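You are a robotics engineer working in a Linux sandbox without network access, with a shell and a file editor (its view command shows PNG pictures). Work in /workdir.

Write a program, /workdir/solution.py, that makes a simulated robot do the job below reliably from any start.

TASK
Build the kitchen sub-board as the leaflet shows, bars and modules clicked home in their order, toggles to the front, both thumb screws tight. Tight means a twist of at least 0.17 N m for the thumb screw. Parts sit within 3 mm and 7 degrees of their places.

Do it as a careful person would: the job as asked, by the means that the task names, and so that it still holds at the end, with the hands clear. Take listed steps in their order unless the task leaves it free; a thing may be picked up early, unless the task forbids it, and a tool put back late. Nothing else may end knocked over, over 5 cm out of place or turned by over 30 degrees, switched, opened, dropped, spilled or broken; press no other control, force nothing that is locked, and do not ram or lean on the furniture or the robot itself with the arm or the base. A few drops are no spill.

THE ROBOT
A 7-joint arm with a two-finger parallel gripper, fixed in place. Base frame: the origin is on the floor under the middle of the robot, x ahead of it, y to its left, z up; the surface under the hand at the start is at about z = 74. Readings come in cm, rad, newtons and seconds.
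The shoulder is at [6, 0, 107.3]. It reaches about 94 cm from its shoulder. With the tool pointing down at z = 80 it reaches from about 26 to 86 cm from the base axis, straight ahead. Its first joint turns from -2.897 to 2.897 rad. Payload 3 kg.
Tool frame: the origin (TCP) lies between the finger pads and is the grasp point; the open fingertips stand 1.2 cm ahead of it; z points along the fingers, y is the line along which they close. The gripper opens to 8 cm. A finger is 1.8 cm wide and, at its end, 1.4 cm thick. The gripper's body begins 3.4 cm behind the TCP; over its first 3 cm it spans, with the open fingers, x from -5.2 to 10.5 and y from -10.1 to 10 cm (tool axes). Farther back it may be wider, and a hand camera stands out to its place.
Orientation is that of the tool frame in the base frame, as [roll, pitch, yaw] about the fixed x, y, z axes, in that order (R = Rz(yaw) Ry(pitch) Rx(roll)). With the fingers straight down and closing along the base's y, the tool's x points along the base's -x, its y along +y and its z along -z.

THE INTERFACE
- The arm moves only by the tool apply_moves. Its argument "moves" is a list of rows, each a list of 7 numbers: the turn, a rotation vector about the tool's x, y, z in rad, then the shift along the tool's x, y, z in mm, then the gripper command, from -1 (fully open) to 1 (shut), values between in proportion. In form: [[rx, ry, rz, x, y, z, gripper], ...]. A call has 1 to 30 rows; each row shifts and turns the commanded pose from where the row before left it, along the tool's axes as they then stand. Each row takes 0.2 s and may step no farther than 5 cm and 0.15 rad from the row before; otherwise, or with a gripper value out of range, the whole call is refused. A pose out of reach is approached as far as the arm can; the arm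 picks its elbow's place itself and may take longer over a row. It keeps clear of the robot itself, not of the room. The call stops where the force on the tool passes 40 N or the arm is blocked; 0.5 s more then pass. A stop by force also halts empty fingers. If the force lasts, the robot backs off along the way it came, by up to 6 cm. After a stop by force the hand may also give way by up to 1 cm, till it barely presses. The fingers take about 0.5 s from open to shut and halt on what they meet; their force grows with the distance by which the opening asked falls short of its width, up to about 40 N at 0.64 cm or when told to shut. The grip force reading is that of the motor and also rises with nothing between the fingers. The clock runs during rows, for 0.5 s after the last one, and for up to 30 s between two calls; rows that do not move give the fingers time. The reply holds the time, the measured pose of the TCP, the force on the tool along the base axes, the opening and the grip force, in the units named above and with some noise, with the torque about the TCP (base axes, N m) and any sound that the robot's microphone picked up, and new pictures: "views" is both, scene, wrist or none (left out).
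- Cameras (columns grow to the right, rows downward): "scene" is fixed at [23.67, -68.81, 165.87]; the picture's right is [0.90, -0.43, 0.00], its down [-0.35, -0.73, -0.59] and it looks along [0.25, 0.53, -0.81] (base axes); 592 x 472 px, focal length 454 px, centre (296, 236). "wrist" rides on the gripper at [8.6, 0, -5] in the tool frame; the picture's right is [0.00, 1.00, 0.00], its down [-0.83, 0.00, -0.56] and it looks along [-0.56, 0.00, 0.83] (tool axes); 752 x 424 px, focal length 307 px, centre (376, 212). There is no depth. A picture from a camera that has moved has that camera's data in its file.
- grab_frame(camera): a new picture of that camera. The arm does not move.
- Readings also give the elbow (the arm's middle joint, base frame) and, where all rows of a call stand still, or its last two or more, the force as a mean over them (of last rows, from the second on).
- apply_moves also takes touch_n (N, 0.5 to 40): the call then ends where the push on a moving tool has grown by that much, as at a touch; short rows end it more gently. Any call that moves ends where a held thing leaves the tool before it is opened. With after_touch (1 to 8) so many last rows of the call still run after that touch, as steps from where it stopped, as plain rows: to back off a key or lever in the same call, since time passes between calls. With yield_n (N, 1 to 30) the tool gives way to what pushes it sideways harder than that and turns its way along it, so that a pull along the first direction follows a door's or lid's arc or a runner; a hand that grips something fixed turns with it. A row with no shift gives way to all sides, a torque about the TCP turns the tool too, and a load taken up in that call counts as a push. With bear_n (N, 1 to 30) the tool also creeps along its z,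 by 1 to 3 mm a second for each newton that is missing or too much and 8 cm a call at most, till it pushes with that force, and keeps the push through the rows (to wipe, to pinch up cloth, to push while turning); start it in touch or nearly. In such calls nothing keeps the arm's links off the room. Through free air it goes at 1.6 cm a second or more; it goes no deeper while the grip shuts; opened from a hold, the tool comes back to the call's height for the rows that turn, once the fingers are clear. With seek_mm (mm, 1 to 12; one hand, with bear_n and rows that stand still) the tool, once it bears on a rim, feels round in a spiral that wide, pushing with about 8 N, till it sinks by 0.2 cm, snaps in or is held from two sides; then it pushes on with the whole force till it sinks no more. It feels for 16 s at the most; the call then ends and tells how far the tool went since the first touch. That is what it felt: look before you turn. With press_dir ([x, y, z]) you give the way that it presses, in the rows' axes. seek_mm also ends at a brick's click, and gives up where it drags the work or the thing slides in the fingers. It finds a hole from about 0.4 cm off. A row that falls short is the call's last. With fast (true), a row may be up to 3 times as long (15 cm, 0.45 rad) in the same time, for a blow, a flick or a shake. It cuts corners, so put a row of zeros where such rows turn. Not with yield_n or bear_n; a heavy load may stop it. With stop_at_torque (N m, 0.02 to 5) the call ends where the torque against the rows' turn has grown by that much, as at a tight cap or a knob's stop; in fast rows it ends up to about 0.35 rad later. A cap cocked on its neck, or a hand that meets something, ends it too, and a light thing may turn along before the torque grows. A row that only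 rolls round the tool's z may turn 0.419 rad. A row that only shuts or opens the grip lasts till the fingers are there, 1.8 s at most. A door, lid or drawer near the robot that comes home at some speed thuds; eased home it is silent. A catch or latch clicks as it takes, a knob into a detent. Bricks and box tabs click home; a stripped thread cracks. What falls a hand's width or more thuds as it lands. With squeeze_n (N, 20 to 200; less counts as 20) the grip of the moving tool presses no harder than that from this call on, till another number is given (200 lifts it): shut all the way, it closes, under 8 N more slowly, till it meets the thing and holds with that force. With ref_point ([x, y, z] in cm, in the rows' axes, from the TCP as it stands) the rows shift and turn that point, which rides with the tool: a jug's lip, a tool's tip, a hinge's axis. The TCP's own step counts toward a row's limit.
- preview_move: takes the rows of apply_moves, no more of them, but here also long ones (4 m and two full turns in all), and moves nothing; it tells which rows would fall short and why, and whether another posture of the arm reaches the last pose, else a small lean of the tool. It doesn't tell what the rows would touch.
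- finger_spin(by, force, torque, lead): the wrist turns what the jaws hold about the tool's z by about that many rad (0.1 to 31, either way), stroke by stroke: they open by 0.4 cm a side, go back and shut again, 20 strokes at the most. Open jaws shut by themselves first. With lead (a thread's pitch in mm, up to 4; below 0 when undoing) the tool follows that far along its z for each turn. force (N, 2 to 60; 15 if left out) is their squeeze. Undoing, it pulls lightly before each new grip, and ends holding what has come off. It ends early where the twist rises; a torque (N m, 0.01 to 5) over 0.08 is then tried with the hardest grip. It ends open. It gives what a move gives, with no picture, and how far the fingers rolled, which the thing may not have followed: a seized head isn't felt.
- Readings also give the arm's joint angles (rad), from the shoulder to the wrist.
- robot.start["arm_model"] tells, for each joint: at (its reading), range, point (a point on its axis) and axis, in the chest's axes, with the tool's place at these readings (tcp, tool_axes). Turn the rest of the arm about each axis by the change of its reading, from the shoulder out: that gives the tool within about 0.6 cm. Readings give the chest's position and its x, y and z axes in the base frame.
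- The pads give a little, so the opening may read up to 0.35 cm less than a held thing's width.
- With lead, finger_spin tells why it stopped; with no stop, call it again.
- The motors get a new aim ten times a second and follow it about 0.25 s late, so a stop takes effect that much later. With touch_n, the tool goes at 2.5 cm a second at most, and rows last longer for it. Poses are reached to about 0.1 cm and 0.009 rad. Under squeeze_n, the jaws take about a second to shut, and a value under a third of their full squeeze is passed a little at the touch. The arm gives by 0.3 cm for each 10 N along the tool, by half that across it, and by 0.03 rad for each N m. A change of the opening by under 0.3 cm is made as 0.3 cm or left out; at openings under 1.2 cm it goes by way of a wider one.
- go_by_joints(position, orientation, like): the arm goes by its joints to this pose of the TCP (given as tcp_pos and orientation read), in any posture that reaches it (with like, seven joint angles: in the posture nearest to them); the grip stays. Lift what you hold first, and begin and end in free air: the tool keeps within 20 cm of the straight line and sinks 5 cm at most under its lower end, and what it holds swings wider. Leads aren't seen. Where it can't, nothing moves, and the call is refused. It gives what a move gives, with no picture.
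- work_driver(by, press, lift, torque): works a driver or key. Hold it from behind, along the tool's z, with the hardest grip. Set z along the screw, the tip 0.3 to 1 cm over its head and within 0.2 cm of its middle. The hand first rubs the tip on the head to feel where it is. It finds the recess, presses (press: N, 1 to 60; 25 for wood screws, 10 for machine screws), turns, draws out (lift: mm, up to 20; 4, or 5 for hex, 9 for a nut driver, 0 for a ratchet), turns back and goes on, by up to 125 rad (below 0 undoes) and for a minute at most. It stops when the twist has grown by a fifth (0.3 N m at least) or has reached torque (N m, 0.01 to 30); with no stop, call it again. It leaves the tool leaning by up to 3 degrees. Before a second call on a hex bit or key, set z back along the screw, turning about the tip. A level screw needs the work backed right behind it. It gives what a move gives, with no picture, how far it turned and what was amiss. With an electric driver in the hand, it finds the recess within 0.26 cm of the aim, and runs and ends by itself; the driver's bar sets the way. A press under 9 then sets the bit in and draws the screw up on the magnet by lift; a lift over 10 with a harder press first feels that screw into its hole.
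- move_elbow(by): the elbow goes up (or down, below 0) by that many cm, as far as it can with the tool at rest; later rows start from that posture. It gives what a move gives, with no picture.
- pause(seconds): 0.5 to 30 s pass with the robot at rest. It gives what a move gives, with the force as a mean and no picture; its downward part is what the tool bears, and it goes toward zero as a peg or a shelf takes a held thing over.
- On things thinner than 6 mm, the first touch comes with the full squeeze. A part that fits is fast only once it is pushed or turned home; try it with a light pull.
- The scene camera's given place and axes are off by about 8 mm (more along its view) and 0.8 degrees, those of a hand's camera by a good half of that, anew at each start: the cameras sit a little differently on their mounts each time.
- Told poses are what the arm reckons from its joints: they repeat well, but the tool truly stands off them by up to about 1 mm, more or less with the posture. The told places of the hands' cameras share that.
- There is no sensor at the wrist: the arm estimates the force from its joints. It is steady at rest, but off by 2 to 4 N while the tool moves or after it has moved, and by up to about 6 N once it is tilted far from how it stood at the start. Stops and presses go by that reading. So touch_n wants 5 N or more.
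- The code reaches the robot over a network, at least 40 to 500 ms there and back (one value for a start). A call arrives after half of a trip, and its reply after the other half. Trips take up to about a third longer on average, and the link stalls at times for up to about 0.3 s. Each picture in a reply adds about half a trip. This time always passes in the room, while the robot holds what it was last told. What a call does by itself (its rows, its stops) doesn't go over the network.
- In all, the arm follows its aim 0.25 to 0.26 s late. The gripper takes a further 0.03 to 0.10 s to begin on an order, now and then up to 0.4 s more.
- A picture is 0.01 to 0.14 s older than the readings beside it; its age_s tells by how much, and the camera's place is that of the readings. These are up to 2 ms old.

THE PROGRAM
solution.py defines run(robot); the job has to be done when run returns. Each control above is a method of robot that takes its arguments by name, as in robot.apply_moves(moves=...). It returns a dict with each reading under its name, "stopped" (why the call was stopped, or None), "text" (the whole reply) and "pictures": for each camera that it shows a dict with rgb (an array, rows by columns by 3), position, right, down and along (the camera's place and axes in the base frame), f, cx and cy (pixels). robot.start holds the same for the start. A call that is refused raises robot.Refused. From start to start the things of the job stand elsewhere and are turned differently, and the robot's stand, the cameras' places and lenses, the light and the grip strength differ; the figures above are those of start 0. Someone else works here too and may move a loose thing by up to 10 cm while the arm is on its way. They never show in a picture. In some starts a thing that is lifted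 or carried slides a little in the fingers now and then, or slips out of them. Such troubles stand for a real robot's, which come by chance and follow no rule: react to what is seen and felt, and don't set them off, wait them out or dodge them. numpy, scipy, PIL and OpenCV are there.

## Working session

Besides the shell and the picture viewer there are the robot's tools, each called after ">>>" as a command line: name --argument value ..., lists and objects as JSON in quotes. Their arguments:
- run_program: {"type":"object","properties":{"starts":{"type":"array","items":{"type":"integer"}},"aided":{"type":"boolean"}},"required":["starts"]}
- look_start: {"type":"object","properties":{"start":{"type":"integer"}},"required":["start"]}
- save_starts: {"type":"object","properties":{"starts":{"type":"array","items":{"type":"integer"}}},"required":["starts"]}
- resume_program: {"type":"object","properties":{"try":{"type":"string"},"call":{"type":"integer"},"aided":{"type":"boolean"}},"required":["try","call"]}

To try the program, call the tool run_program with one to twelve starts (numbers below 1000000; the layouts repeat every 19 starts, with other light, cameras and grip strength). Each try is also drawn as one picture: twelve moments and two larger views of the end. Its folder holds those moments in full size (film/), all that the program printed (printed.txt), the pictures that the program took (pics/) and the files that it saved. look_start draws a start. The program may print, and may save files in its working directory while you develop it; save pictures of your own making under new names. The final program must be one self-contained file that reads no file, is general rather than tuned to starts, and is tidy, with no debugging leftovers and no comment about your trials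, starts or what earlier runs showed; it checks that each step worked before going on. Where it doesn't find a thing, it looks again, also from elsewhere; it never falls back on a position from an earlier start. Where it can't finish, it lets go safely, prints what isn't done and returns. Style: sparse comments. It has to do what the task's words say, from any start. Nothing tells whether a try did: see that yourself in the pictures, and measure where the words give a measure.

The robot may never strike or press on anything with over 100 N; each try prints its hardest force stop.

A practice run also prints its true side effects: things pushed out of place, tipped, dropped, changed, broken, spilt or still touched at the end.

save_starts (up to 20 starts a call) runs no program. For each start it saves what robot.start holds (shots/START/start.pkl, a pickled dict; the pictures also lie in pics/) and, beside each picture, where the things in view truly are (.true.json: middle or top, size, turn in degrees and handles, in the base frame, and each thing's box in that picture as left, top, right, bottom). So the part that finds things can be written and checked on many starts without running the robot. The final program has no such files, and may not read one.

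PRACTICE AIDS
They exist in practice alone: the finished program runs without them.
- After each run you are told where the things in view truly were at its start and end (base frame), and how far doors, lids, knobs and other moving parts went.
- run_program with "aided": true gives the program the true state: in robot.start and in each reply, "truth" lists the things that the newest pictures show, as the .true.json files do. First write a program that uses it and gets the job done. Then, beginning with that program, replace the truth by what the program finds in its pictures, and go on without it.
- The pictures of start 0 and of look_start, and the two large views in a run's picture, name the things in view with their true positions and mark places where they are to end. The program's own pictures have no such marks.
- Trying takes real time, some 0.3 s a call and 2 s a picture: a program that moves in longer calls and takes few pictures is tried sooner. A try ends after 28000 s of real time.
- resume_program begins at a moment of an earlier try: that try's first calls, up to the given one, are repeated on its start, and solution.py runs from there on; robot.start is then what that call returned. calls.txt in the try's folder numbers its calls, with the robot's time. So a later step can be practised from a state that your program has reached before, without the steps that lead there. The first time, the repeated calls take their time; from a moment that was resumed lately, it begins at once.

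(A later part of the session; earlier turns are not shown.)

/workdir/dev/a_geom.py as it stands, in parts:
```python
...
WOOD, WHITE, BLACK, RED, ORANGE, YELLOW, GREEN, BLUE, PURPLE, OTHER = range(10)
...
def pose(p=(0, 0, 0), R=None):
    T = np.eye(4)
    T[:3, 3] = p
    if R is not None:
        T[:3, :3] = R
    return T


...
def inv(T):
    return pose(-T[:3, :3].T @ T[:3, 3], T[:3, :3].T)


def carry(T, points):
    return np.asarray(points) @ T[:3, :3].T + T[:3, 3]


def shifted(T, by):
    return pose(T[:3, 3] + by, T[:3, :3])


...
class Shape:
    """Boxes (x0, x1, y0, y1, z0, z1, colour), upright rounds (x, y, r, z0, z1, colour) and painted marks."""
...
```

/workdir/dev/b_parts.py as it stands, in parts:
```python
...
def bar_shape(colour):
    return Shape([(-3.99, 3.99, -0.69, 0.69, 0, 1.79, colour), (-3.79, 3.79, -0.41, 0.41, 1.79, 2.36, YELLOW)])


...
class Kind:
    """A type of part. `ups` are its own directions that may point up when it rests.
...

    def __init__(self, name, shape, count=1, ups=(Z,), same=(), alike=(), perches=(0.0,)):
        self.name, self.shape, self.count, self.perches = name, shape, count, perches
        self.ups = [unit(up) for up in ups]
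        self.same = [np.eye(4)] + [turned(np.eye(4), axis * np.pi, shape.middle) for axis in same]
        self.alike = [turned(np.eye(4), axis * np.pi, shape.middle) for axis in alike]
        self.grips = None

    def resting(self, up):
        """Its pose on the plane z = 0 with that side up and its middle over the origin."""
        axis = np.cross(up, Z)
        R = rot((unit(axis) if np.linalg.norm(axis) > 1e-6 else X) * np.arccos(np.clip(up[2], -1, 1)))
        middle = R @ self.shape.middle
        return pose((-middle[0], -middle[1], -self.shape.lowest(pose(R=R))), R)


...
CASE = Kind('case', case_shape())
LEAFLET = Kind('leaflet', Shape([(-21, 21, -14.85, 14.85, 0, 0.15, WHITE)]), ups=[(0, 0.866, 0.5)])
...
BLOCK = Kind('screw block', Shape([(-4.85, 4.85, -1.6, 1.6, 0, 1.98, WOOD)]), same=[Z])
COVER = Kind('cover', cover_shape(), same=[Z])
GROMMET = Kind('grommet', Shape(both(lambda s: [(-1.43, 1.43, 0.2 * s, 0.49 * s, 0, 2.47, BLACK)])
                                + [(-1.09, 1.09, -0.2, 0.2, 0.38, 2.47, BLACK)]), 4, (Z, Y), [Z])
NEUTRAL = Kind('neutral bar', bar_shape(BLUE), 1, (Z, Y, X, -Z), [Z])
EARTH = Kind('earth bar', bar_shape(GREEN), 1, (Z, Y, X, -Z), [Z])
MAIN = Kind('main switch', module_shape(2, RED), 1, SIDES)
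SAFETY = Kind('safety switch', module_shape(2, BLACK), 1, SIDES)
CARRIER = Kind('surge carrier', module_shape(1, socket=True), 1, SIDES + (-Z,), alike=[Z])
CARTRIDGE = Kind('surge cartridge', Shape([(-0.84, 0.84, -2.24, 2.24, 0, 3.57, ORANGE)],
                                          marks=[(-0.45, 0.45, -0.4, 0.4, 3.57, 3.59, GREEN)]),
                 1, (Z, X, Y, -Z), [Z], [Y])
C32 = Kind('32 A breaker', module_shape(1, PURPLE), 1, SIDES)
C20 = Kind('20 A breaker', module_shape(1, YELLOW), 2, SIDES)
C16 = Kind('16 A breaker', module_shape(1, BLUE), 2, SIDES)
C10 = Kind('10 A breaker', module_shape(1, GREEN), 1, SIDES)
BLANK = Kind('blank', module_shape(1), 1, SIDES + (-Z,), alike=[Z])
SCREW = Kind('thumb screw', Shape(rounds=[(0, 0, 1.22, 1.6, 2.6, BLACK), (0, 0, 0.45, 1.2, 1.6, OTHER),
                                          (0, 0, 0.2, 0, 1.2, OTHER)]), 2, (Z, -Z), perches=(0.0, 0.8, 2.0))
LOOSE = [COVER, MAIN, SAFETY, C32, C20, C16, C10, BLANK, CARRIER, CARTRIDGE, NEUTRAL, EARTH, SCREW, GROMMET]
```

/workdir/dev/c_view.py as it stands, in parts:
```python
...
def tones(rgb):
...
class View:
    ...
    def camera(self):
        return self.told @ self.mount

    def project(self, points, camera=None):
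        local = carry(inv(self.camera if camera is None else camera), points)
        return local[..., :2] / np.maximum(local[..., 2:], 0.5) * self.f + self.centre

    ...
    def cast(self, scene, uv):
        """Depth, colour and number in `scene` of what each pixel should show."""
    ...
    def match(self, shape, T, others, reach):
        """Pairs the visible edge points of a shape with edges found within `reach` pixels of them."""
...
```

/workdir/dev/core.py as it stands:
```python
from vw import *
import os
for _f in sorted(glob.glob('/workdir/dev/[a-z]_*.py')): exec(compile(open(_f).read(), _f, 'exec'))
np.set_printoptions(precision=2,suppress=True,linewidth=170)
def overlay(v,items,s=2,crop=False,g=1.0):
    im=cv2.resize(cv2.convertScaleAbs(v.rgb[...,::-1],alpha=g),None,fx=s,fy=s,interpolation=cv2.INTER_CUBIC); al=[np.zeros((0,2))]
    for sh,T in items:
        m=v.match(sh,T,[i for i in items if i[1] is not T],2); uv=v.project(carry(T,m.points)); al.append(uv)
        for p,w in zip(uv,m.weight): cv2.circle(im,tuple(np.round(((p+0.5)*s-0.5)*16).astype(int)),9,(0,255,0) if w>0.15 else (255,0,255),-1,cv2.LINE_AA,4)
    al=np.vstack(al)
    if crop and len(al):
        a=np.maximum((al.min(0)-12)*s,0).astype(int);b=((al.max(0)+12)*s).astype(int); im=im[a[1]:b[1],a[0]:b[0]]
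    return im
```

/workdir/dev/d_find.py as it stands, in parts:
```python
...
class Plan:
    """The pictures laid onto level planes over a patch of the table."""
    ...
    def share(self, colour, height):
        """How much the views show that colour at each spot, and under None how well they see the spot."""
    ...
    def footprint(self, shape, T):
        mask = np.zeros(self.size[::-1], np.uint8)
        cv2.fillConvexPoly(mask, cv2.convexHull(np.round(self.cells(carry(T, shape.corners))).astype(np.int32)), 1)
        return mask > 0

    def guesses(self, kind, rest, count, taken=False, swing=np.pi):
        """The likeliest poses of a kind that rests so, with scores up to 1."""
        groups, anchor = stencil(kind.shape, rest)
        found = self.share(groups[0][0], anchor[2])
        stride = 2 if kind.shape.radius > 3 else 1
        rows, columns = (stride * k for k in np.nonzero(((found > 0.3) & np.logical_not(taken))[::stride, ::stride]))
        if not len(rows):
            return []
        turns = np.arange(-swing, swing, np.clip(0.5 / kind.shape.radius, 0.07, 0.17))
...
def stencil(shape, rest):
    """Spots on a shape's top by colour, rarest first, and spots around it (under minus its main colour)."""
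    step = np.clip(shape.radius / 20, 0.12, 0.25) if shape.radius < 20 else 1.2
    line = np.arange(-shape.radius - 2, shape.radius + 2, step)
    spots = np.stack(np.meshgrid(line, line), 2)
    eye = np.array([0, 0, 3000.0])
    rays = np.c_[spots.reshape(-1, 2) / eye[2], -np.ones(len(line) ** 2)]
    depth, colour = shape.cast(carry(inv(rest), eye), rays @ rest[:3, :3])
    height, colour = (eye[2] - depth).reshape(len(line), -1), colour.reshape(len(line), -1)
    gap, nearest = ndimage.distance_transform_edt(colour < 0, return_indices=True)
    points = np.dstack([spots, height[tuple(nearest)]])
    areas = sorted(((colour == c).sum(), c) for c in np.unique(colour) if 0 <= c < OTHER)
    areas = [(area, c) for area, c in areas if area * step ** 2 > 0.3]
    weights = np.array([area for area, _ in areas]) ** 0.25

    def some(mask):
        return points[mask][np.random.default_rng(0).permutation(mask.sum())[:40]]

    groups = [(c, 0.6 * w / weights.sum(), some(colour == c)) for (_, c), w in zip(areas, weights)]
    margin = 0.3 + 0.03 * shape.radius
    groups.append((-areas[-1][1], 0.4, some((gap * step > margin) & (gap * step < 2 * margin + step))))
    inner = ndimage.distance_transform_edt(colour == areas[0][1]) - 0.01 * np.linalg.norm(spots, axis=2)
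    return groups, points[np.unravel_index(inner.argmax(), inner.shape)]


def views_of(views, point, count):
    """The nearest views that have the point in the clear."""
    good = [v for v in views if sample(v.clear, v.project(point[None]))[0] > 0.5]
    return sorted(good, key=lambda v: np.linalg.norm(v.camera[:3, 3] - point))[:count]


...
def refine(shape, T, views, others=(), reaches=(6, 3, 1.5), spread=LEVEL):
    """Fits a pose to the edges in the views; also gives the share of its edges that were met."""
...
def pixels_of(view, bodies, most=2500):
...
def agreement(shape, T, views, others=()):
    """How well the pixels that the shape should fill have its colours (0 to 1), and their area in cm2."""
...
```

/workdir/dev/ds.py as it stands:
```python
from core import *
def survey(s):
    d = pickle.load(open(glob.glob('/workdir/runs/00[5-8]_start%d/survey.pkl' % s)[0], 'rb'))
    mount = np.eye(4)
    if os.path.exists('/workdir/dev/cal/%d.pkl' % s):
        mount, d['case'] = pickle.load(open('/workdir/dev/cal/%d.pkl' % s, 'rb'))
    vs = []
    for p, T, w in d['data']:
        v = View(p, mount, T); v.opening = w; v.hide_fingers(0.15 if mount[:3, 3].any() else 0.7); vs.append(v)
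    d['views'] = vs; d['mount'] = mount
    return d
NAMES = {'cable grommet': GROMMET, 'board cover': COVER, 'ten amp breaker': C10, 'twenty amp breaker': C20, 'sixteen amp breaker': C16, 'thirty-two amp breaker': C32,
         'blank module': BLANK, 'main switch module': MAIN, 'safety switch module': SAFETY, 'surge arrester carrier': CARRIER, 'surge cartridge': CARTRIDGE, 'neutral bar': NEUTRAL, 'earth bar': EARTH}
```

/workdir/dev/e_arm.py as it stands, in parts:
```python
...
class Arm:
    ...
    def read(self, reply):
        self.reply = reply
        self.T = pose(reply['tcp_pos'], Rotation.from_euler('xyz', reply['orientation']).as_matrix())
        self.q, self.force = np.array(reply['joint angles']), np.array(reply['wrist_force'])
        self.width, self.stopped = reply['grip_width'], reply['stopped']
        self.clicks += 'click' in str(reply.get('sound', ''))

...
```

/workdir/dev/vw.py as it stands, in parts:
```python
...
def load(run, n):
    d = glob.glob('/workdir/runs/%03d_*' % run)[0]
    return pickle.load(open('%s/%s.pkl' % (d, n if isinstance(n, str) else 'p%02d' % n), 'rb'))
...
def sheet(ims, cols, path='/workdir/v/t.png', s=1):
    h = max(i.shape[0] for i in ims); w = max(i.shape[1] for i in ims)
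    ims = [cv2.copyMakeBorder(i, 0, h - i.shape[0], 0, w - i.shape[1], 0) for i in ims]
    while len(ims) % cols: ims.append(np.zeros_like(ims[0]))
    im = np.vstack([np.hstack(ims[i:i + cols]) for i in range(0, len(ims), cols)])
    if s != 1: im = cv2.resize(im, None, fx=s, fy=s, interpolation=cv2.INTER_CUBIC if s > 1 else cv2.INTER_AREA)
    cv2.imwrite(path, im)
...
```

View /workdir/v/t.png

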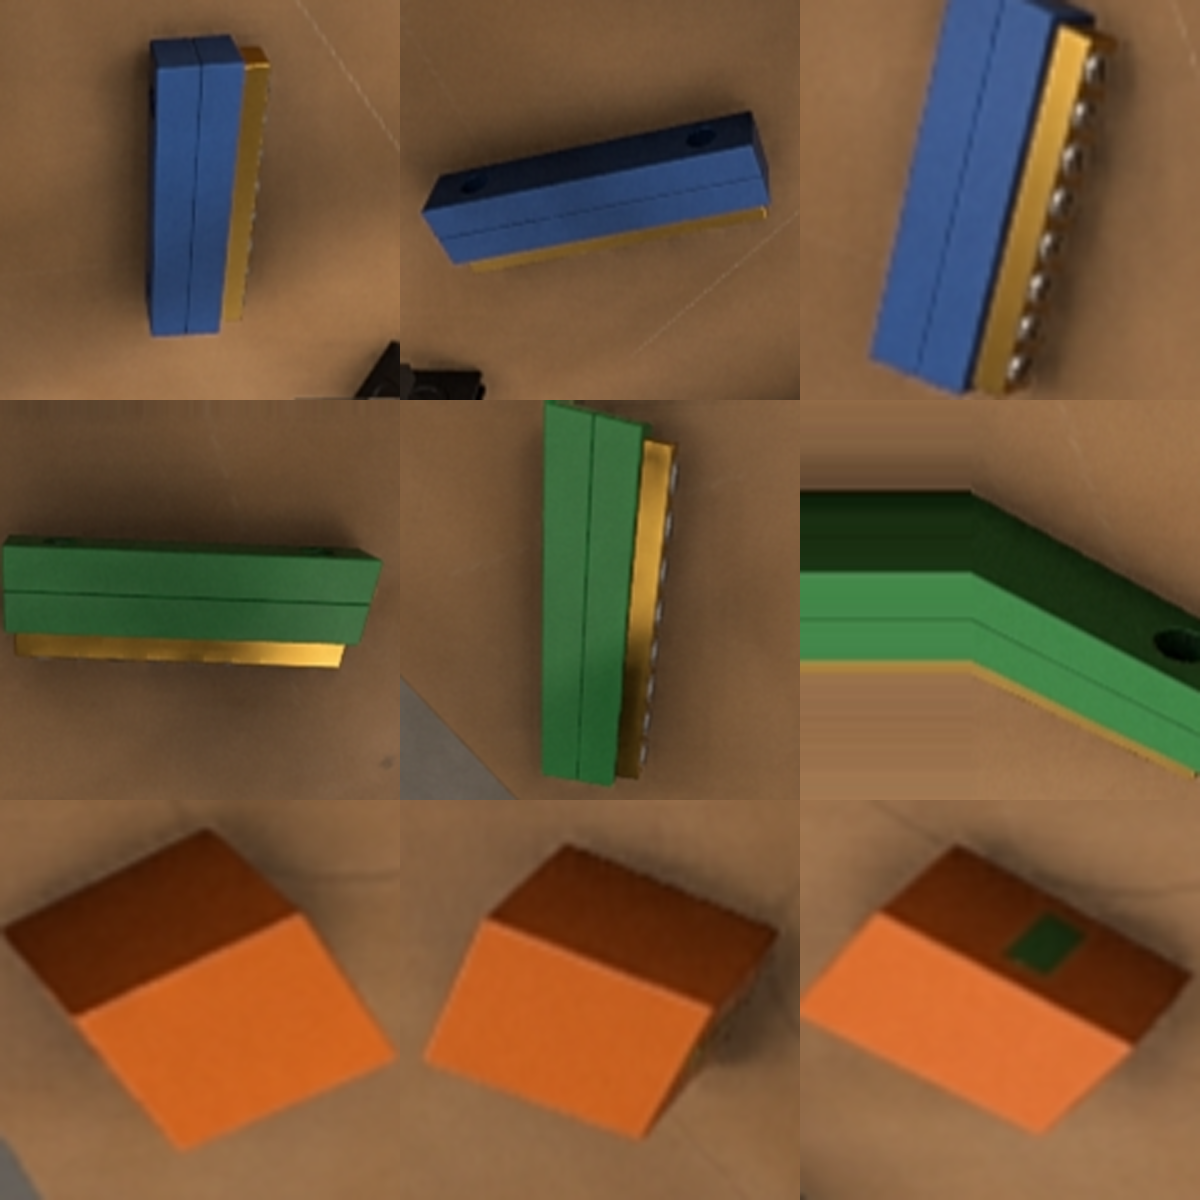

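```bash
cd /workdir/dev; python - <<'E'
s = open('b_parts.py').read()
s = s.replace("""    return Shape([(-3.99, 3.99, -0.69, 0.69, 0, 1.79, colour), (-3.79, 3.79, -0.41, 0.41, 1.79, 2.36, YELLOW)])""",
"""    return Shape([(-3.99, 3.99, -0.69, 0.69, 0, 1.79, colour), (-3.79, 3.79, -0.41, 0.41, 1.79, 2.36, YELLOW)],
                 marks=[(-3.79, 3.79, -0.41, 0.41, 2.36, 2.37, OTHER)])""")
s = s.replace("marks=[(-0.45, 0.45, -0.4, 0.4, 3.57, 3.59, GREEN)]", "marks=[(-0.5, 0.5, -0.4, 0.4, 3.57, 3.59, GREEN)]")
s = s.replace("LOOSE = [COVER, MAIN, SAFETY, C32, C20, C16, C10, BLANK, CARRIER, CARTRIDGE, NEUTRAL, EARTH, SCREW, GROMMET]", "LOOSE = [COVER, MAIN, C32, C20, C16, C10, SAFETY, CARTRIDGE, NEUTRAL, EARTH, BLANK, CARRIER, SCREW, GROMMET]")
s = s.replace("""        self.grips = None

""", """        self.grips = None

    def rests(self):
        return [shifted(self.resting(up), Z * perch) for up in self.ups for perch in self.perches]

""")
open('b_parts.py', 'w').write(s)
s = open('d_find.py').read()
s = s.replace("if area * step ** 2 > 0.3]", "if area > 0.005 * areas[-1][0]]")
s = s.replace("""    def guesses(""", """    def table(self):
        wood = cv2.morphologyEx((self.share(WOOD, 0) > 0.6).astype(np.uint8), cv2.MORPH_OPEN, np.ones((9, 9)))
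        return cv2.fillConvexPoly(np.zeros_like(wood), cv2.convexHull(cv2.findNonZero(wood)), 1) > 0

    def guesses(""")
s += '''

def appraise(kind, T, views, others):
    """Fits a guess; gives its merit (0 to 1) and pose."""
    near = views_of(views, carry(T, kind.shape.middle), 5)
    T, support = refine(kind.shape, T, near, others, (4 if kind.shape.radius < 8 else 8, 4, 2.5, 1.5))
    return (support * agreement(kind.shape, T, near, others)[0] if support > 0.25 else 0.0), T


def overlaps(shape, T, others):
    inner = carry(T, shape.middle + 0.7 * ((shape.lo + shape.hi)[:shape.solids] / 2 - shape.middle))
    return any((np.abs(carry(inv(S), inner) - s.middle) < (s.high - s.low) / 2).all(1).any()
               for s, S in others if s is not BLOCK.shape)


def search(kind, plan, others, count, taken=False):
    """The best poses for that many things of a kind, with their merits."""
    for shape, T in others:
        if shape is not BLOCK.shape:
            taken = taken | plan.footprint(shape, T)
    fits = [appraise(kind, T, plan.views, others) for k, rest in enumerate(kind.rests())
            for _, T in plan.guesses(kind, rest, count + (4 if k < 3 else 1), taken)]
    found = []
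    for merit, T in sorted(fits, key=lambda fit: -fit[0]):
        if len(found) < count and not overlaps(kind.shape, T, list(others) + [(kind.shape, S) for _, S in found]):
            found.append((merit, T))
    return found
'''
open('d_find.py', 'w').write(s)
E
cat > t6.py <<'E'
from ds import *
import time
for s in map(int, sys.argv[1:]):
    d = survey(s); vs = d['views']; T = d['case']; t = time.time()
    L = pickle.load(open('cal/L%d.pkl' % s, 'rb'))
    pl = Plan(vs, T @ pose((-5, 3, 0)), (70, 36), 0.2)
    scene = [(CASE.shape, T), (LEAFLET.shape, L)]
    off = ~pl.table(); out = []; res = []
    for kind in LOOSE:
        f = search(kind, pl, scene, kind.count + 1, off); txt = []
        for k, (merit, P) in enumerate(f):
            m = carry(P, kind.shape.middle); up = P[2, :3]
            err = min([np.linalg.norm(m - t['centre']) for t in d['truth'] if NAMES.get(t['name']) is kind] + [99])
            if k < kind.count:
                scene.append((kind.shape, P)); res.append((kind.name, P))
                txt.append('%.2f' % merit + ('' if up[2] > 0.9 else ('-' if up.sum() < 0 else '') + 'xyz'[np.abs(up).argmax()]) + ('!%.1f' % err if 0.35 < err < 99 else '') + ('@%.1f' % (m[2] - 75.3) if kind is SCREW else ''))
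            else: txt.append('(%.2f)' % merit)
        out.append(kind.name[:2] + kind.name[-2:] + ' ' + ' '.join(txt))
    print(s, '; '.join(out), '%.0fs' % (time.time() - t))
    pickle.dump(res, open('cal/F%d.pkl' % s, 'wb'))
E
export OMP_NUM_THREADS=1 OPENBLAS_NUM_THREADS=1
(python t6.py 0 1 2 3 4 5 6 7 8 > /tmp/a.txt & python t6.py 9 10 11 12 13 14 15 16 17 18 > /tmp/b.txt; wait); cat /tmp/a.txt /tmp/b.txt
```

```text
0 coer 0.69; mach 0.62 (0.00); 32er 0.66 (0.00); 20er 0.69 0.64 (0.00); 16er 0.70 0.68 (0.00); 10er 0.68 (0.00); sach 0.67 (0.00); suge 0.78x (0.22); near 0.48y (0.00); eaar 0.67y (0.00); blnk 0.85x (0.31); suer 0.00!38.6 (0.00); thew 0.64@0.8 0.62@0.8 (0.23); gret 0.63 0.52 0.50 0.44 (0.00) 23s
1 coer 0.73 (0.00); mach 0.64 (0.00); 32er 0.71 (0.00); 20er 0.74 0.73 (0.00); 16er 0.76 0.66 (0.00); 10er 0.71 (0.00); sach 0.65x (0.00); suge 0.56x (0.00); near 0.19 (0.00); eaar 0.05 (0.00); blnk 0.83 (0.29); suer 0.00!45.7 (0.00); thew 0.64@0.8 0.63@0.9 (0.28); gret 0.69 0.60 0.59 0.56 (0.32) 21s
2 coer 0.62; mach 0.71 (0.00); 32er 0.65 (0.00); 20er 0.66 0.51 (0.00); 16er 0.65 0.62 (0.00); 10er 0.60 (0.00); sach 0.64 (0.00); suge 0.69x (0.00); near 0.29 (0.00); eaar 0.07-z (0.00); blnk 0.79 (0.32); suer 0.00!28.6 (0.00); thew 0.60@0.7 0.56@0.7 (0.22); gret 0.58 0.45 0.44 0.44 (0.14) 20s
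3 coer 0.67; mach 0.50 (0.00); 32er 0.53 (0.00); 20er 0.54 0.52 (0.00); 16er 0.55 0.52 (0.00); 10er 0.55 (0.00); sach 0.61x (0.00); suge 0.50x (0.00); near 0.12 (0.02); eaar 0.58y; blnk 0.70-x (0.29); suer 0.00!30.0 (0.00); thew 0.46@0.8 0.46@0.8 (0.17); gret 0.41 0.40 0.37 0.33 (0.19) 21s
4 coer 0.63; mach 0.57 (0.00); 32er 0.65 (0.00); 20er 0.68 0.60 (0.00); 16er 0.71 0.66 (0.00); 10er 0.64 (0.00); sach 0.65 (0.00); suge 0.65x (0.00); near 0.61y (0.00); eaar 0.04 (0.00); blnk 0.74 (0.39); suer 0.00!37.3 (0.00); thew 0.60@0.8 0.60@0.8 (0.18); gret 0.56 0.55 0.47 0.47 (0.17) 21s
5 coer 0.69; mach 0.61 (0.00); 32er 0.56 (0.00); 20er 0.67 0.54 (0.00); 16er 0.64 0.61 (0.00); 10er 0.62 (0.00); sach 0.53 (0.00); suge 0.54x (0.00); near 0.10 (0.04); eaar 0.44 (0.00); blnk 0.72x (0.31); suer 0.23-z!1.7 (0.00); thew 0.52@0.9 0.52@0.9 (0.21); gret 0.56 0.50 0.44 0.40 (0.23) 21s
6 coer 0.69; mach 0.67 (0.00); 32er 0.62 (0.00); 20er 0.68 0.54 (0.00); 16er 0.67 0.60 (0.00); 10er 0.64 (0.00); sach 0.62 (0.00); suge 0.68x (0.00); near 0.29 (0.00); eaar 0.28 (0.00); blnk 0.76 (0.34); suer 0.71x (0.00); thew 0.59@0.8 0.56@0.8 (0.19); gret 0.54 0.53 0.45 0.39 (0.00) 21s
7 coer 0.64; mach 0.61 (0.00); 32er 0.62 (0.00); 20er 0.72 0.67 (0.00); 16er 0.75 0.69 (0.00); 10er 0.71 (0.00); sach 0.64 (0.00); suge 0.55x (0.00); near 0.42y (0.00); eaar 0.38 (0.14); blnk 0.71x (0.27); suer 0.76x (0.00); thew 0.62@0.9 0.57@0.9 (0.28); gret 0.64 0.61 0.60 0.50 (0.24) 22s
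8 coer 0.65; mach 0.61x (0.00); 32er 0.62 (0.00); 20er 0.69 0.52 (0.00); 16er 0.64 0.61 (0.00); 10er 0.55 (0.00); sach 0.62 (0.00); suge 0.62x (0.00); near 0.57y (0.00); eaar 0.27 (0.11); blnk 0.68 (0.30); suer 0.64x (0.00); thew 0.58@-0.0 0.45@0.8 (0.27); gret 0.63 0.53 0.51 0.44 (0.16) 23s
9 coer 0.70; mach 0.64 (0.00); 32er 0.68 (0.00); 20er 0.71 0.58 (0.00); 16er 0.66 0.64 (0.00); 10er 0.71 (0.00); sach 0.62 (0.00); suge 0.70x (0.00); near 0.32 (0.00); eaar 0.71y (0.00); blnk 0.80 (0.31); suer 0.69x (0.00); thew 0.63@0.8 0.56@0.8 (0.23); gret 0.54 0.51 0.49 0.48 (0.20) 22s
10 coer 0.65; mach 0.68 (0.00); 32er 0.62 (0.00); 20er 0.61 0.60 (0.00); 16er 0.66 0.60 (0.00); 10er 0.62 (0.00); sach 0.61 (0.00); suge 0.71x (0.22); near 0.13 (0.00); eaar 0.44 (0.19); blnk 0.72-x (0.27); suer 0.00x!15.0 (0.00); thew 0.57@0.8 0.54@0.8 (0.16); gret 0.48 0.46 0.40 0.31 (0.16) 19s
11 coer 0.74; mach 0.67 (0.00); 32er 0.67 (0.00); 20er 0.69 0.62 (0.00); 16er 0.72 0.72 (0.00); 10er 0.73 (0.00); sach 0.64 (0.00); suge 0.77x (0.00); near 0.34 (0.00); eaar 0.54 (0.07); blnk 0.83 (0.31); suer 0.72x (0.00); thew 0.66@0.8 0.65@0.8 (0.24); gret 0.59 0.57 0.56 0.53 (0.16) 20s
12 coer 0.67; mach 0.62 (0.00); 32er 0.56 (0.00); 20er 0.64 0.54 (0.00); 16er 0.60 0.56 (0.00); 10er 0.62 (0.00); sach 0.53 (0.00); suge 0.54x (0.00); near 0.66y (0.00); eaar 0.30 (0.00); blnk 0.76 (0.31); suer 0.00!49.0 (0.00); thew 0.58@0.9 0.26-z@0.9 (0.17); gret 0.54 0.40 0.38 0.36 (0.12) 21s
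13 coer 0.77; mach 0.67 (0.00); 32er 0.72; 20er 0.66 0.65 (0.00); 16er 0.72 0.69 (0.00); 10er 0.66 (0.00); sach 0.63 (0.00); suge 0.73x (0.31); near 0.34 (0.00); eaar 0.73y (0.00); blnk 0.80x (0.40); suer 0.00!4.2 (0.00); thew 0.64@0.8 0.64@0.8 (0.25); gret 0.62 0.59 0.57 0.55 (0.25) 21s
14 coer 0.68; mach 0.45x (0.00); 32er 0.64 (0.00); 20er 0.71 0.68 (0.00); 16er 0.68 0.64 (0.00); 10er 0.68 (0.00); sach 0.65 (0.00); suge 0.79x (0.31); near 0.15 (0.00); eaar 0.53 (0.07); blnk 0.82x (0.36); suer 0.22-z!1.5 (0.00); thew 0.63@0.9 0.60@0.9 (0.22); gret 0.55 0.55 0.54 0.50 (0.20) 20s
15 coer 0.68; mach 0.75 (0.00); 32er 0.65 (0.00); 20er 0.73 0.68 (0.00); 16er 0.69 0.65 (0.00); 10er 0.69 (0.00); sach 0.66 (0.00); suge 0.70x (0.23); near 0.21 (0.00); eaar 0.53 (0.09); blnk 0.83x (0.33); suer 0.00!12.1 (0.00); thew 0.66@0.7 0.57-z@-0.1 (0.20); gret 0.68 0.62 0.57 0.54 (0.19) 21s
16 coer 0.71; mach 0.68; 32er 0.66; 20er 0.67 0.56 (0.00); 16er 0.68 0.65 (0.00); 10er 0.69 (0.00); sach 0.73x (0.00); suge 0.64x (0.00); near 0.32 (0.00); eaar 0.62y (0.00); blnk 0.73 (0.30); suer 0.00x!39.3 (0.00); thew 0.58@0.9 0.57@0.9 (0.23); gret 0.56 0.50 0.50 0.48 (0.25) 21s
17 coer 0.74; mach 0.69 (0.00); 32er 0.61; 20er 0.65 0.61 (0.00); 16er 0.71 0.61 (0.00); 10er 0.68 (0.00); sach 0.64 (0.00); suge 0.60x (0.00); near 0.56y (0.00); eaar 0.44 (0.00); blnk 0.67 (0.30); suer 0.00!58.2 (0.00); thew 0.62@0.8 0.61@0.8 (0.27); gret 0.59 0.55 0.53 0.49 (0.29) 22s
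18 coer 0.61; mach 0.59 (0.00); 32er 0.58 (0.00); 20er 0.60 0.46 (0.00); 16er 0.58 0.52 (0.00); 10er 0.54 (0.00); sach 0.56 (0.00); suge 0.55x (0.00); near 0.28 (0.00); eaar 0.34 (0.09); blnk 0.62-x (0.46); suer 0.66x (0.53); thew 0.53@0.1 0.39-z@0.1 (0.22); gret 0.45 0.43 0.41 0.34 (0.16) 22s
```

```bash
cd /workdir/dev; sed -i 's/if area > 0.005 \* areas\[-1\]\[0\]\]/if area > max(0.3 \/ step ** 2, 0.005 * areas[-1][0])]/' d_find.py
cat >> ds.py <<'E'
KIND = {k.name: k for k in LOOSE}
def crop(v, p, half, size=300, items=()):
    u = v.project(p); r = half * 307 / np.linalg.norm(v.camera[:3, 3] - p); k = size / 2 / r
    im = cv2.warpAffine(np.ascontiguousarray(v.rgb[..., ::-1]), np.array([[k, 0, size / 2 - k * u[0]], [0, k, size / 2 - k * u[1]]]), (size, size), flags=cv2.INTER_CUBIC)
    for sh, T in items:
        m = v.match(sh, T, [], 2)
        for q, w in zip(v.project(carry(T, m.points)), m.weight): cv2.circle(im, tuple(np.round(((q - u) * k + size / 2) * 16).astype(int)), 12, (0, 255, 0) if w > 0.15 else (255, 0, 255), -1, cv2.LINE_AA, 4)
    return im
E
python - <<'E'
from ds import *
ims = []
for s, name, k in [(12, 'thumb screw', 1), (15, 'thumb screw', 1), (18, 'thumb screw', 0), (18, 'thumb screw', 1), (1, 'neutral bar', 0), (11, 'earth bar', 0)]:
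    d = survey(s); F = [P for n, P in pickle.load(open('cal/F%d.pkl' % s, 'rb')) if n == name]; sh = KIND[name].shape; p = carry(F[k], sh.middle)
    for j, v in enumerate(views_of(d['views'], p, 5)): ims.append(lab(crop(v, p, 5, 260, [(sh, F[k])] if j == 0 else ()), s))
sheet(ims, 5)
E
```

```text
(no output)
```

View /workdir/v/t.png

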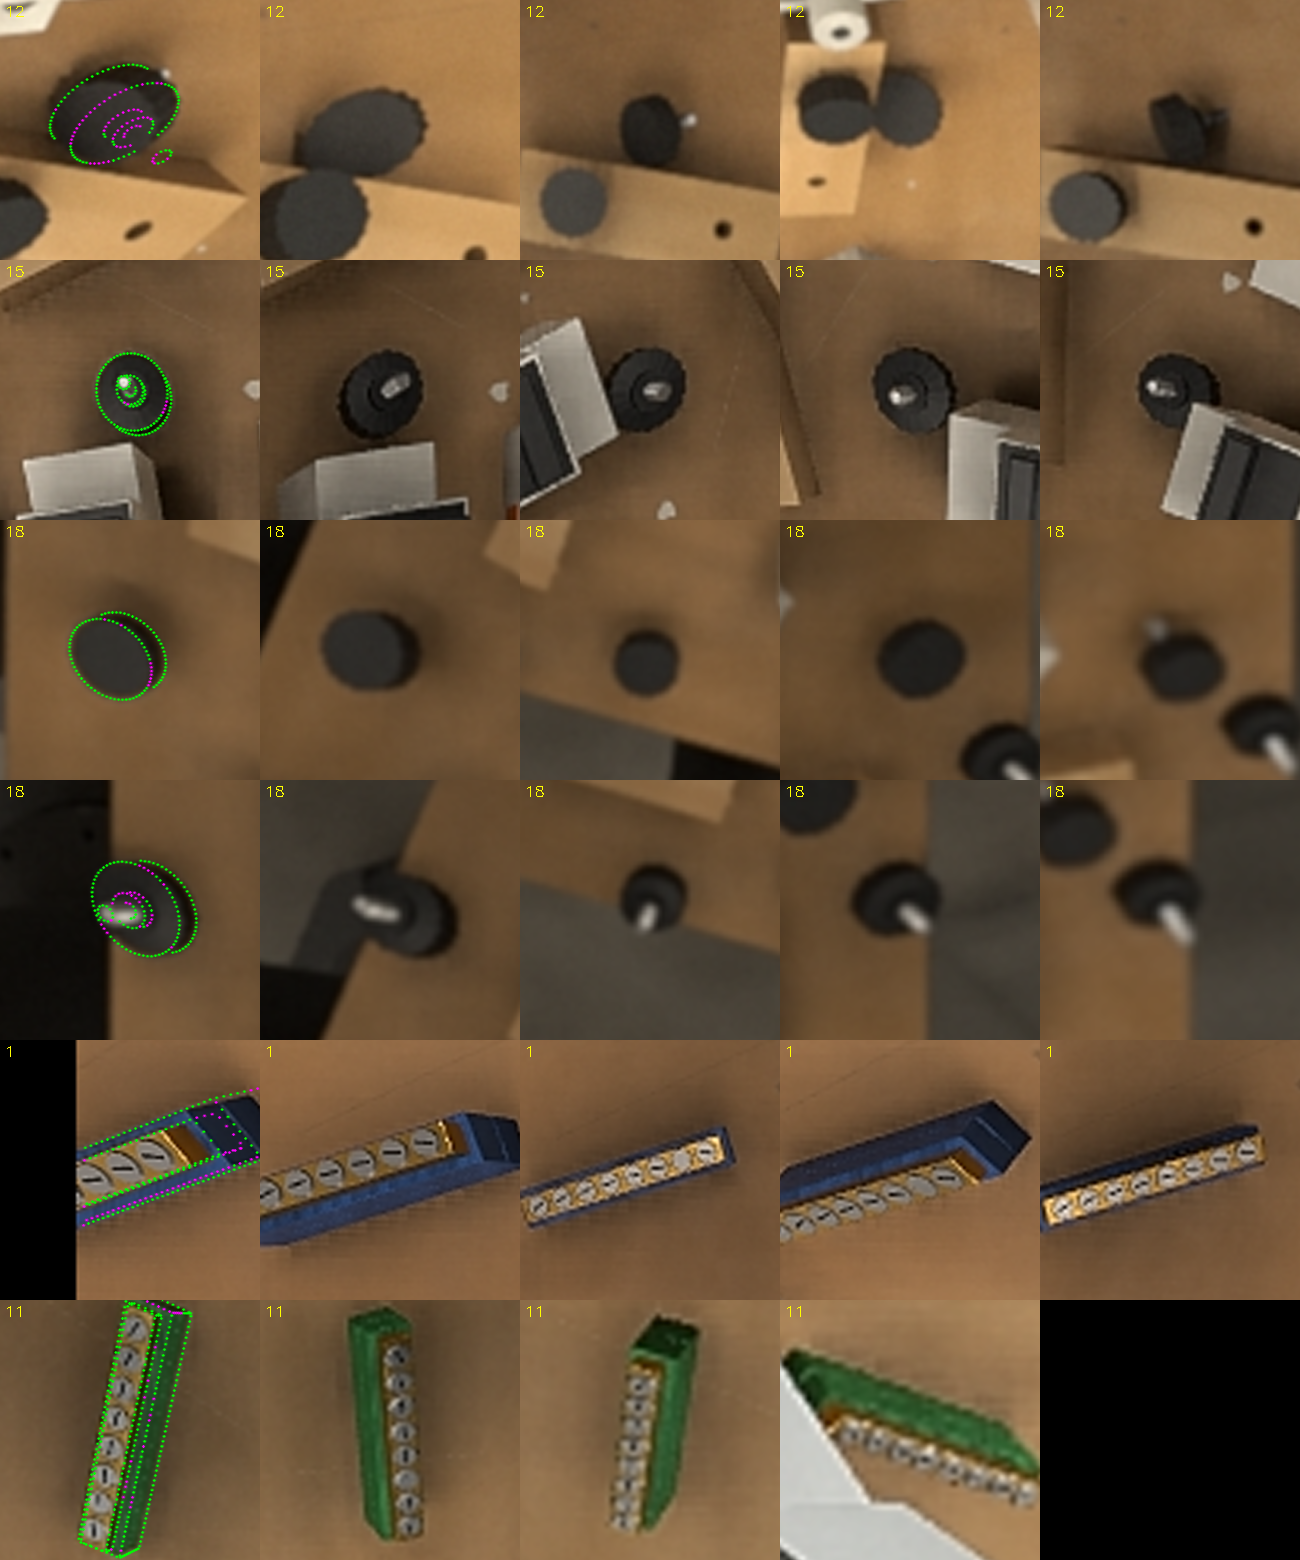

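```bash
cd /workdir/dev
python - <<'E'
s = open('b_parts.py').read()
s = s.replace("marks=[(-3.79, 3.79, -0.41, 0.41, 2.36, 2.37, OTHER)])", "marks=[(-3.79, 3.79, -0.41, 0.41, 2.36, 2.37, WHITE)])")
a = s.index("SCREW = Kind("); b = s.index("LOOSE = ")
s = s[:a] + """SCREW = Kind('thumb screw', Shape(rounds=[(0, 0, 1.22, 1.6, 2.6, BLACK), (0, 0, 0.55, 1.2, 1.6, BLACK),
                                          (0, 0, 0.2, 0, 1.2, WHITE)]), 2, (Z, -Z, (1.6, 0, 1.02), X), perch=0.8)
""" + s[b:]
s = s.replace("alike=(), perches=(0.0,)):", "alike=(), perch=None):").replace("self.name, self.shape, self.count, self.perches = name, shape, count, perches", "self.name, self.shape, self.count, self.perch = name, shape, count, perch")
s = s.replace("""        return [shifted(self.resting(up), Z * perch) for up in self.ups for perch in self.perches]
""", """        return ([pose(Z * self.perch)] if self.perch else []) + [self.resting(up) for up in self.ups]
""")
open('b_parts.py', 'w').write(s)
s = open('t6.py').read()
s = s.replace("if k < kind.count:", "if k < kind.count:").replace("out.append(kind.name[:2]", "if kind in (NEUTRAL, EARTH, CARRIER, SCREW, BLANK): out.append(kind.name[:2]")
open('t6.py', 'w').write(s)
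E
export OMP_NUM_THREADS=1 OPENBLAS_NUM_THREADS=1
(python t6.py 0 1 2 3 4 5 6 7 8 > /tmp/a.txt & python t6.py 9 10 11 12 13 14 15 16 17 18 > /tmp/b.txt; wait); cat /tmp/a.txt /tmp/b.txt
```

```text
0 near 0.41y (0.00); eaar 0.53y (0.00); blnk 0.85x (0.31); suer 0.77x (0.00); thew 0.59@0.8 0.57@0.8 (0.19) 22s
1 near 0.34 (0.00); eaar 0.52 (0.00); blnk 0.83 (0.29); suer 0.79x (0.00); thew 0.64@0.8 0.61@0.9 (0.22) 23s
2 near 0.31 (0.00); eaar 0.43 (0.07); blnk 0.79 (0.32); suer 0.77x (0.00); thew 0.60@0.7 0.46@0.7 (0.23) 22s
3 near 0.30 (0.00); eaar 0.43y; blnk 0.70-x (0.29); suer 0.64x (0.00); thew 0.46@0.8 0.46@0.8 (0.23) 22s
4 near 0.51y (0.00); eaar 0.47 (0.00); blnk 0.74 (0.39); suer 0.70x (0.00); thew 0.58@0.8 0.55@0.8 (0.14) 22s
5 near 0.31 (0.00); eaar 0.39 (0.00); blnk 0.72x (0.31); suer 0.72x (0.00); thew 0.52@0.9 0.48@0.9 (0.15) 22s
6 near 0.31 (0.00); eaar 0.42 (0.00); blnk 0.76 (0.34); suer 0.77-x (0.00); thew 0.56@0.8 0.55@0.8 (0.18) 25s
7 near 0.35y (0.00); eaar 0.42 (0.00); blnk 0.71x (0.27); suer 0.76x (0.00); thew 0.62@0.9 0.57@0.9 (0.21) 28s
8 near 0.48y (0.00); eaar 0.26 (0.10); blnk 0.68 (0.30); suer 0.71-x (0.00); thew 0.58@-0.0 0.42@0.8 (0.18) 26s
9 near 0.33 (0.00); eaar 0.66y (0.00); blnk 0.80 (0.31); suer 0.72-x (0.00); thew 0.63@0.8 0.46@0.8 (0.26) 21s
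10 near 0.33 (0.00); eaar 0.41 (0.14); blnk 0.72-x (0.27); suer 0.76x (0.00); thew 0.50@0.8 0.47@0.8 (0.16) 20s
11 near 0.36 (0.00); eaar 0.48 (0.00); blnk 0.83 (0.31); suer 0.79-x (0.00); thew 0.63@0.8 0.60@0.8 (0.24) 22s
12 near 0.56y (0.00); eaar 0.40 (0.00); blnk 0.76 (0.31); suer 0.73x (0.00); thew 0.47@0.9 0.25x@-0.3 (0.12) 23s
13 near 0.35 (0.00); eaar 0.54y (0.00); blnk 0.80x (0.40); suer 0.76x (0.00); thew 0.61@0.8 0.58@0.8 (0.22) 22s
14 near 0.37 (0.00); eaar 0.47 (0.07); blnk 0.82x (0.36); suer 0.86x (0.00); thew 0.63@0.9 0.60@0.9 (0.23) 22s
15 near 0.35 (0.05); eaar 0.47 (0.00); blnk 0.83x (0.33); suer 0.83-x (0.00); thew 0.61-z@-0.1 0.60@0.7 (0.17) 23s
16 near 0.34 (0.00); eaar 0.52y (0.00); blnk 0.73 (0.30); suer 0.75x (0.00); thew 0.58@0.9 0.57@0.9 (0.16) 25s
17 near 0.48y (0.00); eaar 0.41 (0.00); blnk 0.67 (0.30); suer 0.76x (0.00); thew 0.54@0.8 0.54@0.8 (0.23) 27s
18 near 0.32 (0.00); eaar 0.34 (0.00); blnk 0.62-x (0.46); suer 0.66x (0.00); thew 0.54@0.1 0.13x@-0.4 (0.12) 24s
```

```bash
cd /workdir/dev; python - <<'E'
from ds import *
ims = []
for s, name, k in [(12, 'thumb screw', 1), (15, 'thumb screw', 0), (1, 'neutral bar', 0), (8, 'earth bar', 0)]:
    d = survey(s); F = [P for n, P in pickle.load(open('cal/F%d.pkl' % s, 'rb')) if n == name]; sh = KIND[name].shape; p = carry(F[k], sh.middle)
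    near = views_of(d['views'], p, 5)
    print(refine(sh, F[k], near, reaches=(1.5,))[1], agreement(sh, F[k], near))
    for j, v in enumerate(near): ims.append(lab(crop(v, p, 5 if 'bar' in name else 3, 300, [(sh, F[k])]), s))
sheet(ims, 5)
E
```

```text
0.3516824983566802 (0.7092780576257505, np.float64(28.165392878788715))
0.6800274425382667 (0.8349810617156116, np.float64(29.15732916048448))
0.6325040538021923 (0.5346960803581958, np.float64(65.7114837711732))
0.46646929655392966 (0.5499195347725919, np.float64(71.05690353354868))
```

View /workdir/v/t.png

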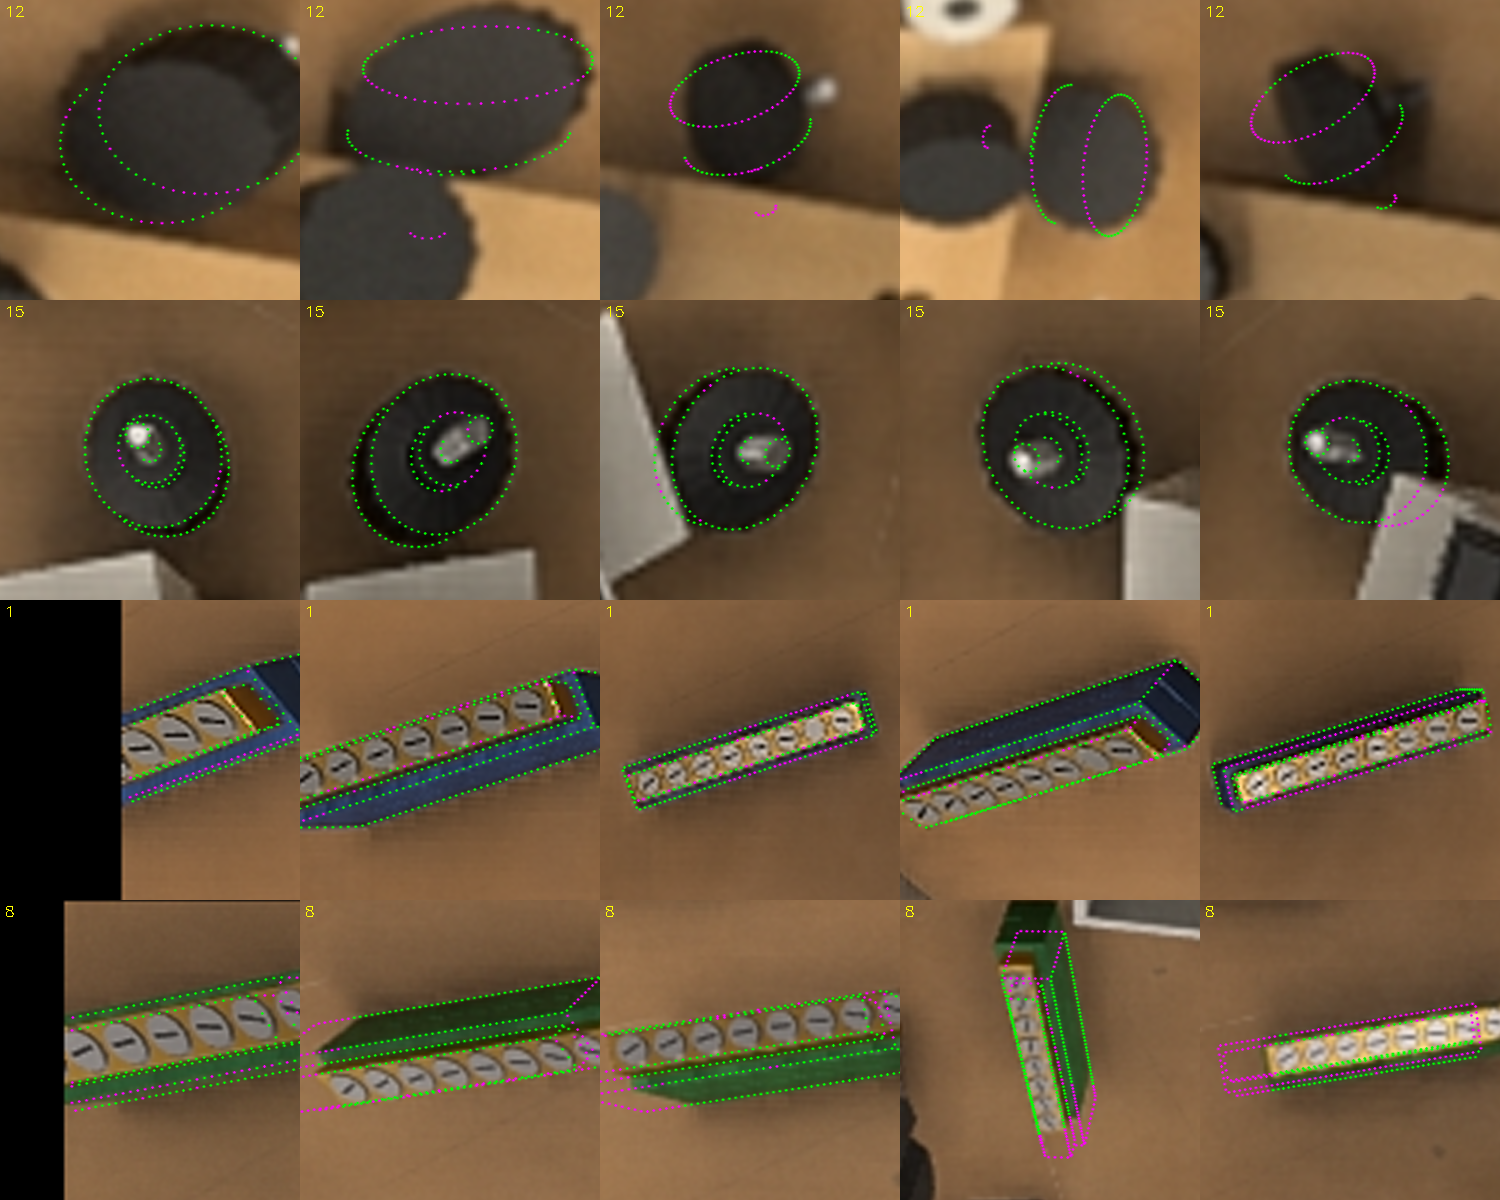

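```bash
cd /workdir/dev; python - <<'E'
from ds import *
rows = []
for s in range(19):
    d = survey(s); G = pickle.load(open('cal/F%d.pkl' % s, 'rb')); scene = [(KIND[n].shape, P) for n, P in G]
    for k, (n, P) in enumerate(G):
        if 'bar' not in n: continue
        for v in views_of(d['views'], P[:3, 3], 4):
            tone = tones(v.rgb); uv, _ = pixels_of(v, [scene[k]], 1e6)
            c = [v.cast(scene, uv + o)[1:] for o in ((0, 0), (1.5, 0), (-1.5, 0), (0, 1.5), (0, -1.5))]
            m = (c[0][1] == k) & np.all([x[0] == c[0][0] for x in c], axis=0)
            rows.append(np.c_[c[0][0][m], tone[uv[m, 1], uv[m, 0]]])
R = np.vstack(rows)
for c in (WHITE, YELLOW, GREEN, BLUE):
    r = R[R[:, 0] == c, 1:]; e = np.percentile(r[:, 2], (0, 20, 50, 80, 100))
    for a, b in zip(e, e[1:]):
        x = r[(r[:, 2] >= a) & (r[:, 2] <= b)]; q = np.percentile(x, (16, 50, 84), axis=0); print(c, len(x), q[1], (q[2] - q[0]) / 2)
E
```

```text
1 10544 [-0.2  -0.01 -0.15] [0.3  0.06 0.21]
1 15815 [-0.36 -0.03  0.06] [0.27 0.06 0.06]
1 15815 [-0.47 -0.04  0.22] [0.17 0.03 0.05]
1 10544 [-0.48 -0.04  0.38] [0.15 0.03 0.11]
5 2413 [ 0.98  0.45 -0.69] [0.68 0.34 0.13]
5 3618 [ 0.44  0.23 -0.19] [0.34 0.18 0.21]
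5 3618 [0.39 0.21 0.11] [0.08 0.04 0.11]
5 2413 [0.33 0.21 0.42] [0.15 0.03 0.12]
6 14074 [-0.24  0.53 -0.8 ] [0.12 0.09 0.14]
6 21111 [-0.53  0.54 -0.38] [0.13 0.1  0.14]
6 21112 [-0.68  0.53  0.08] [0.13 0.07 0.19]
6 14075 [-0.76  0.58  0.3 ] [0.05 0.04 0.04]
7 11250 [-1.12 -0.14 -1.03] [0.16 0.03 0.16]
7 16874 [-1.3  -0.13 -0.6 ] [0.14 0.03 0.14]
7 16874 [-1.44 -0.1  -0.18] [0.12 0.02 0.09]
7 11250 [-1.44 -0.09 -0.01] [0.12 0.02 0.05]
```

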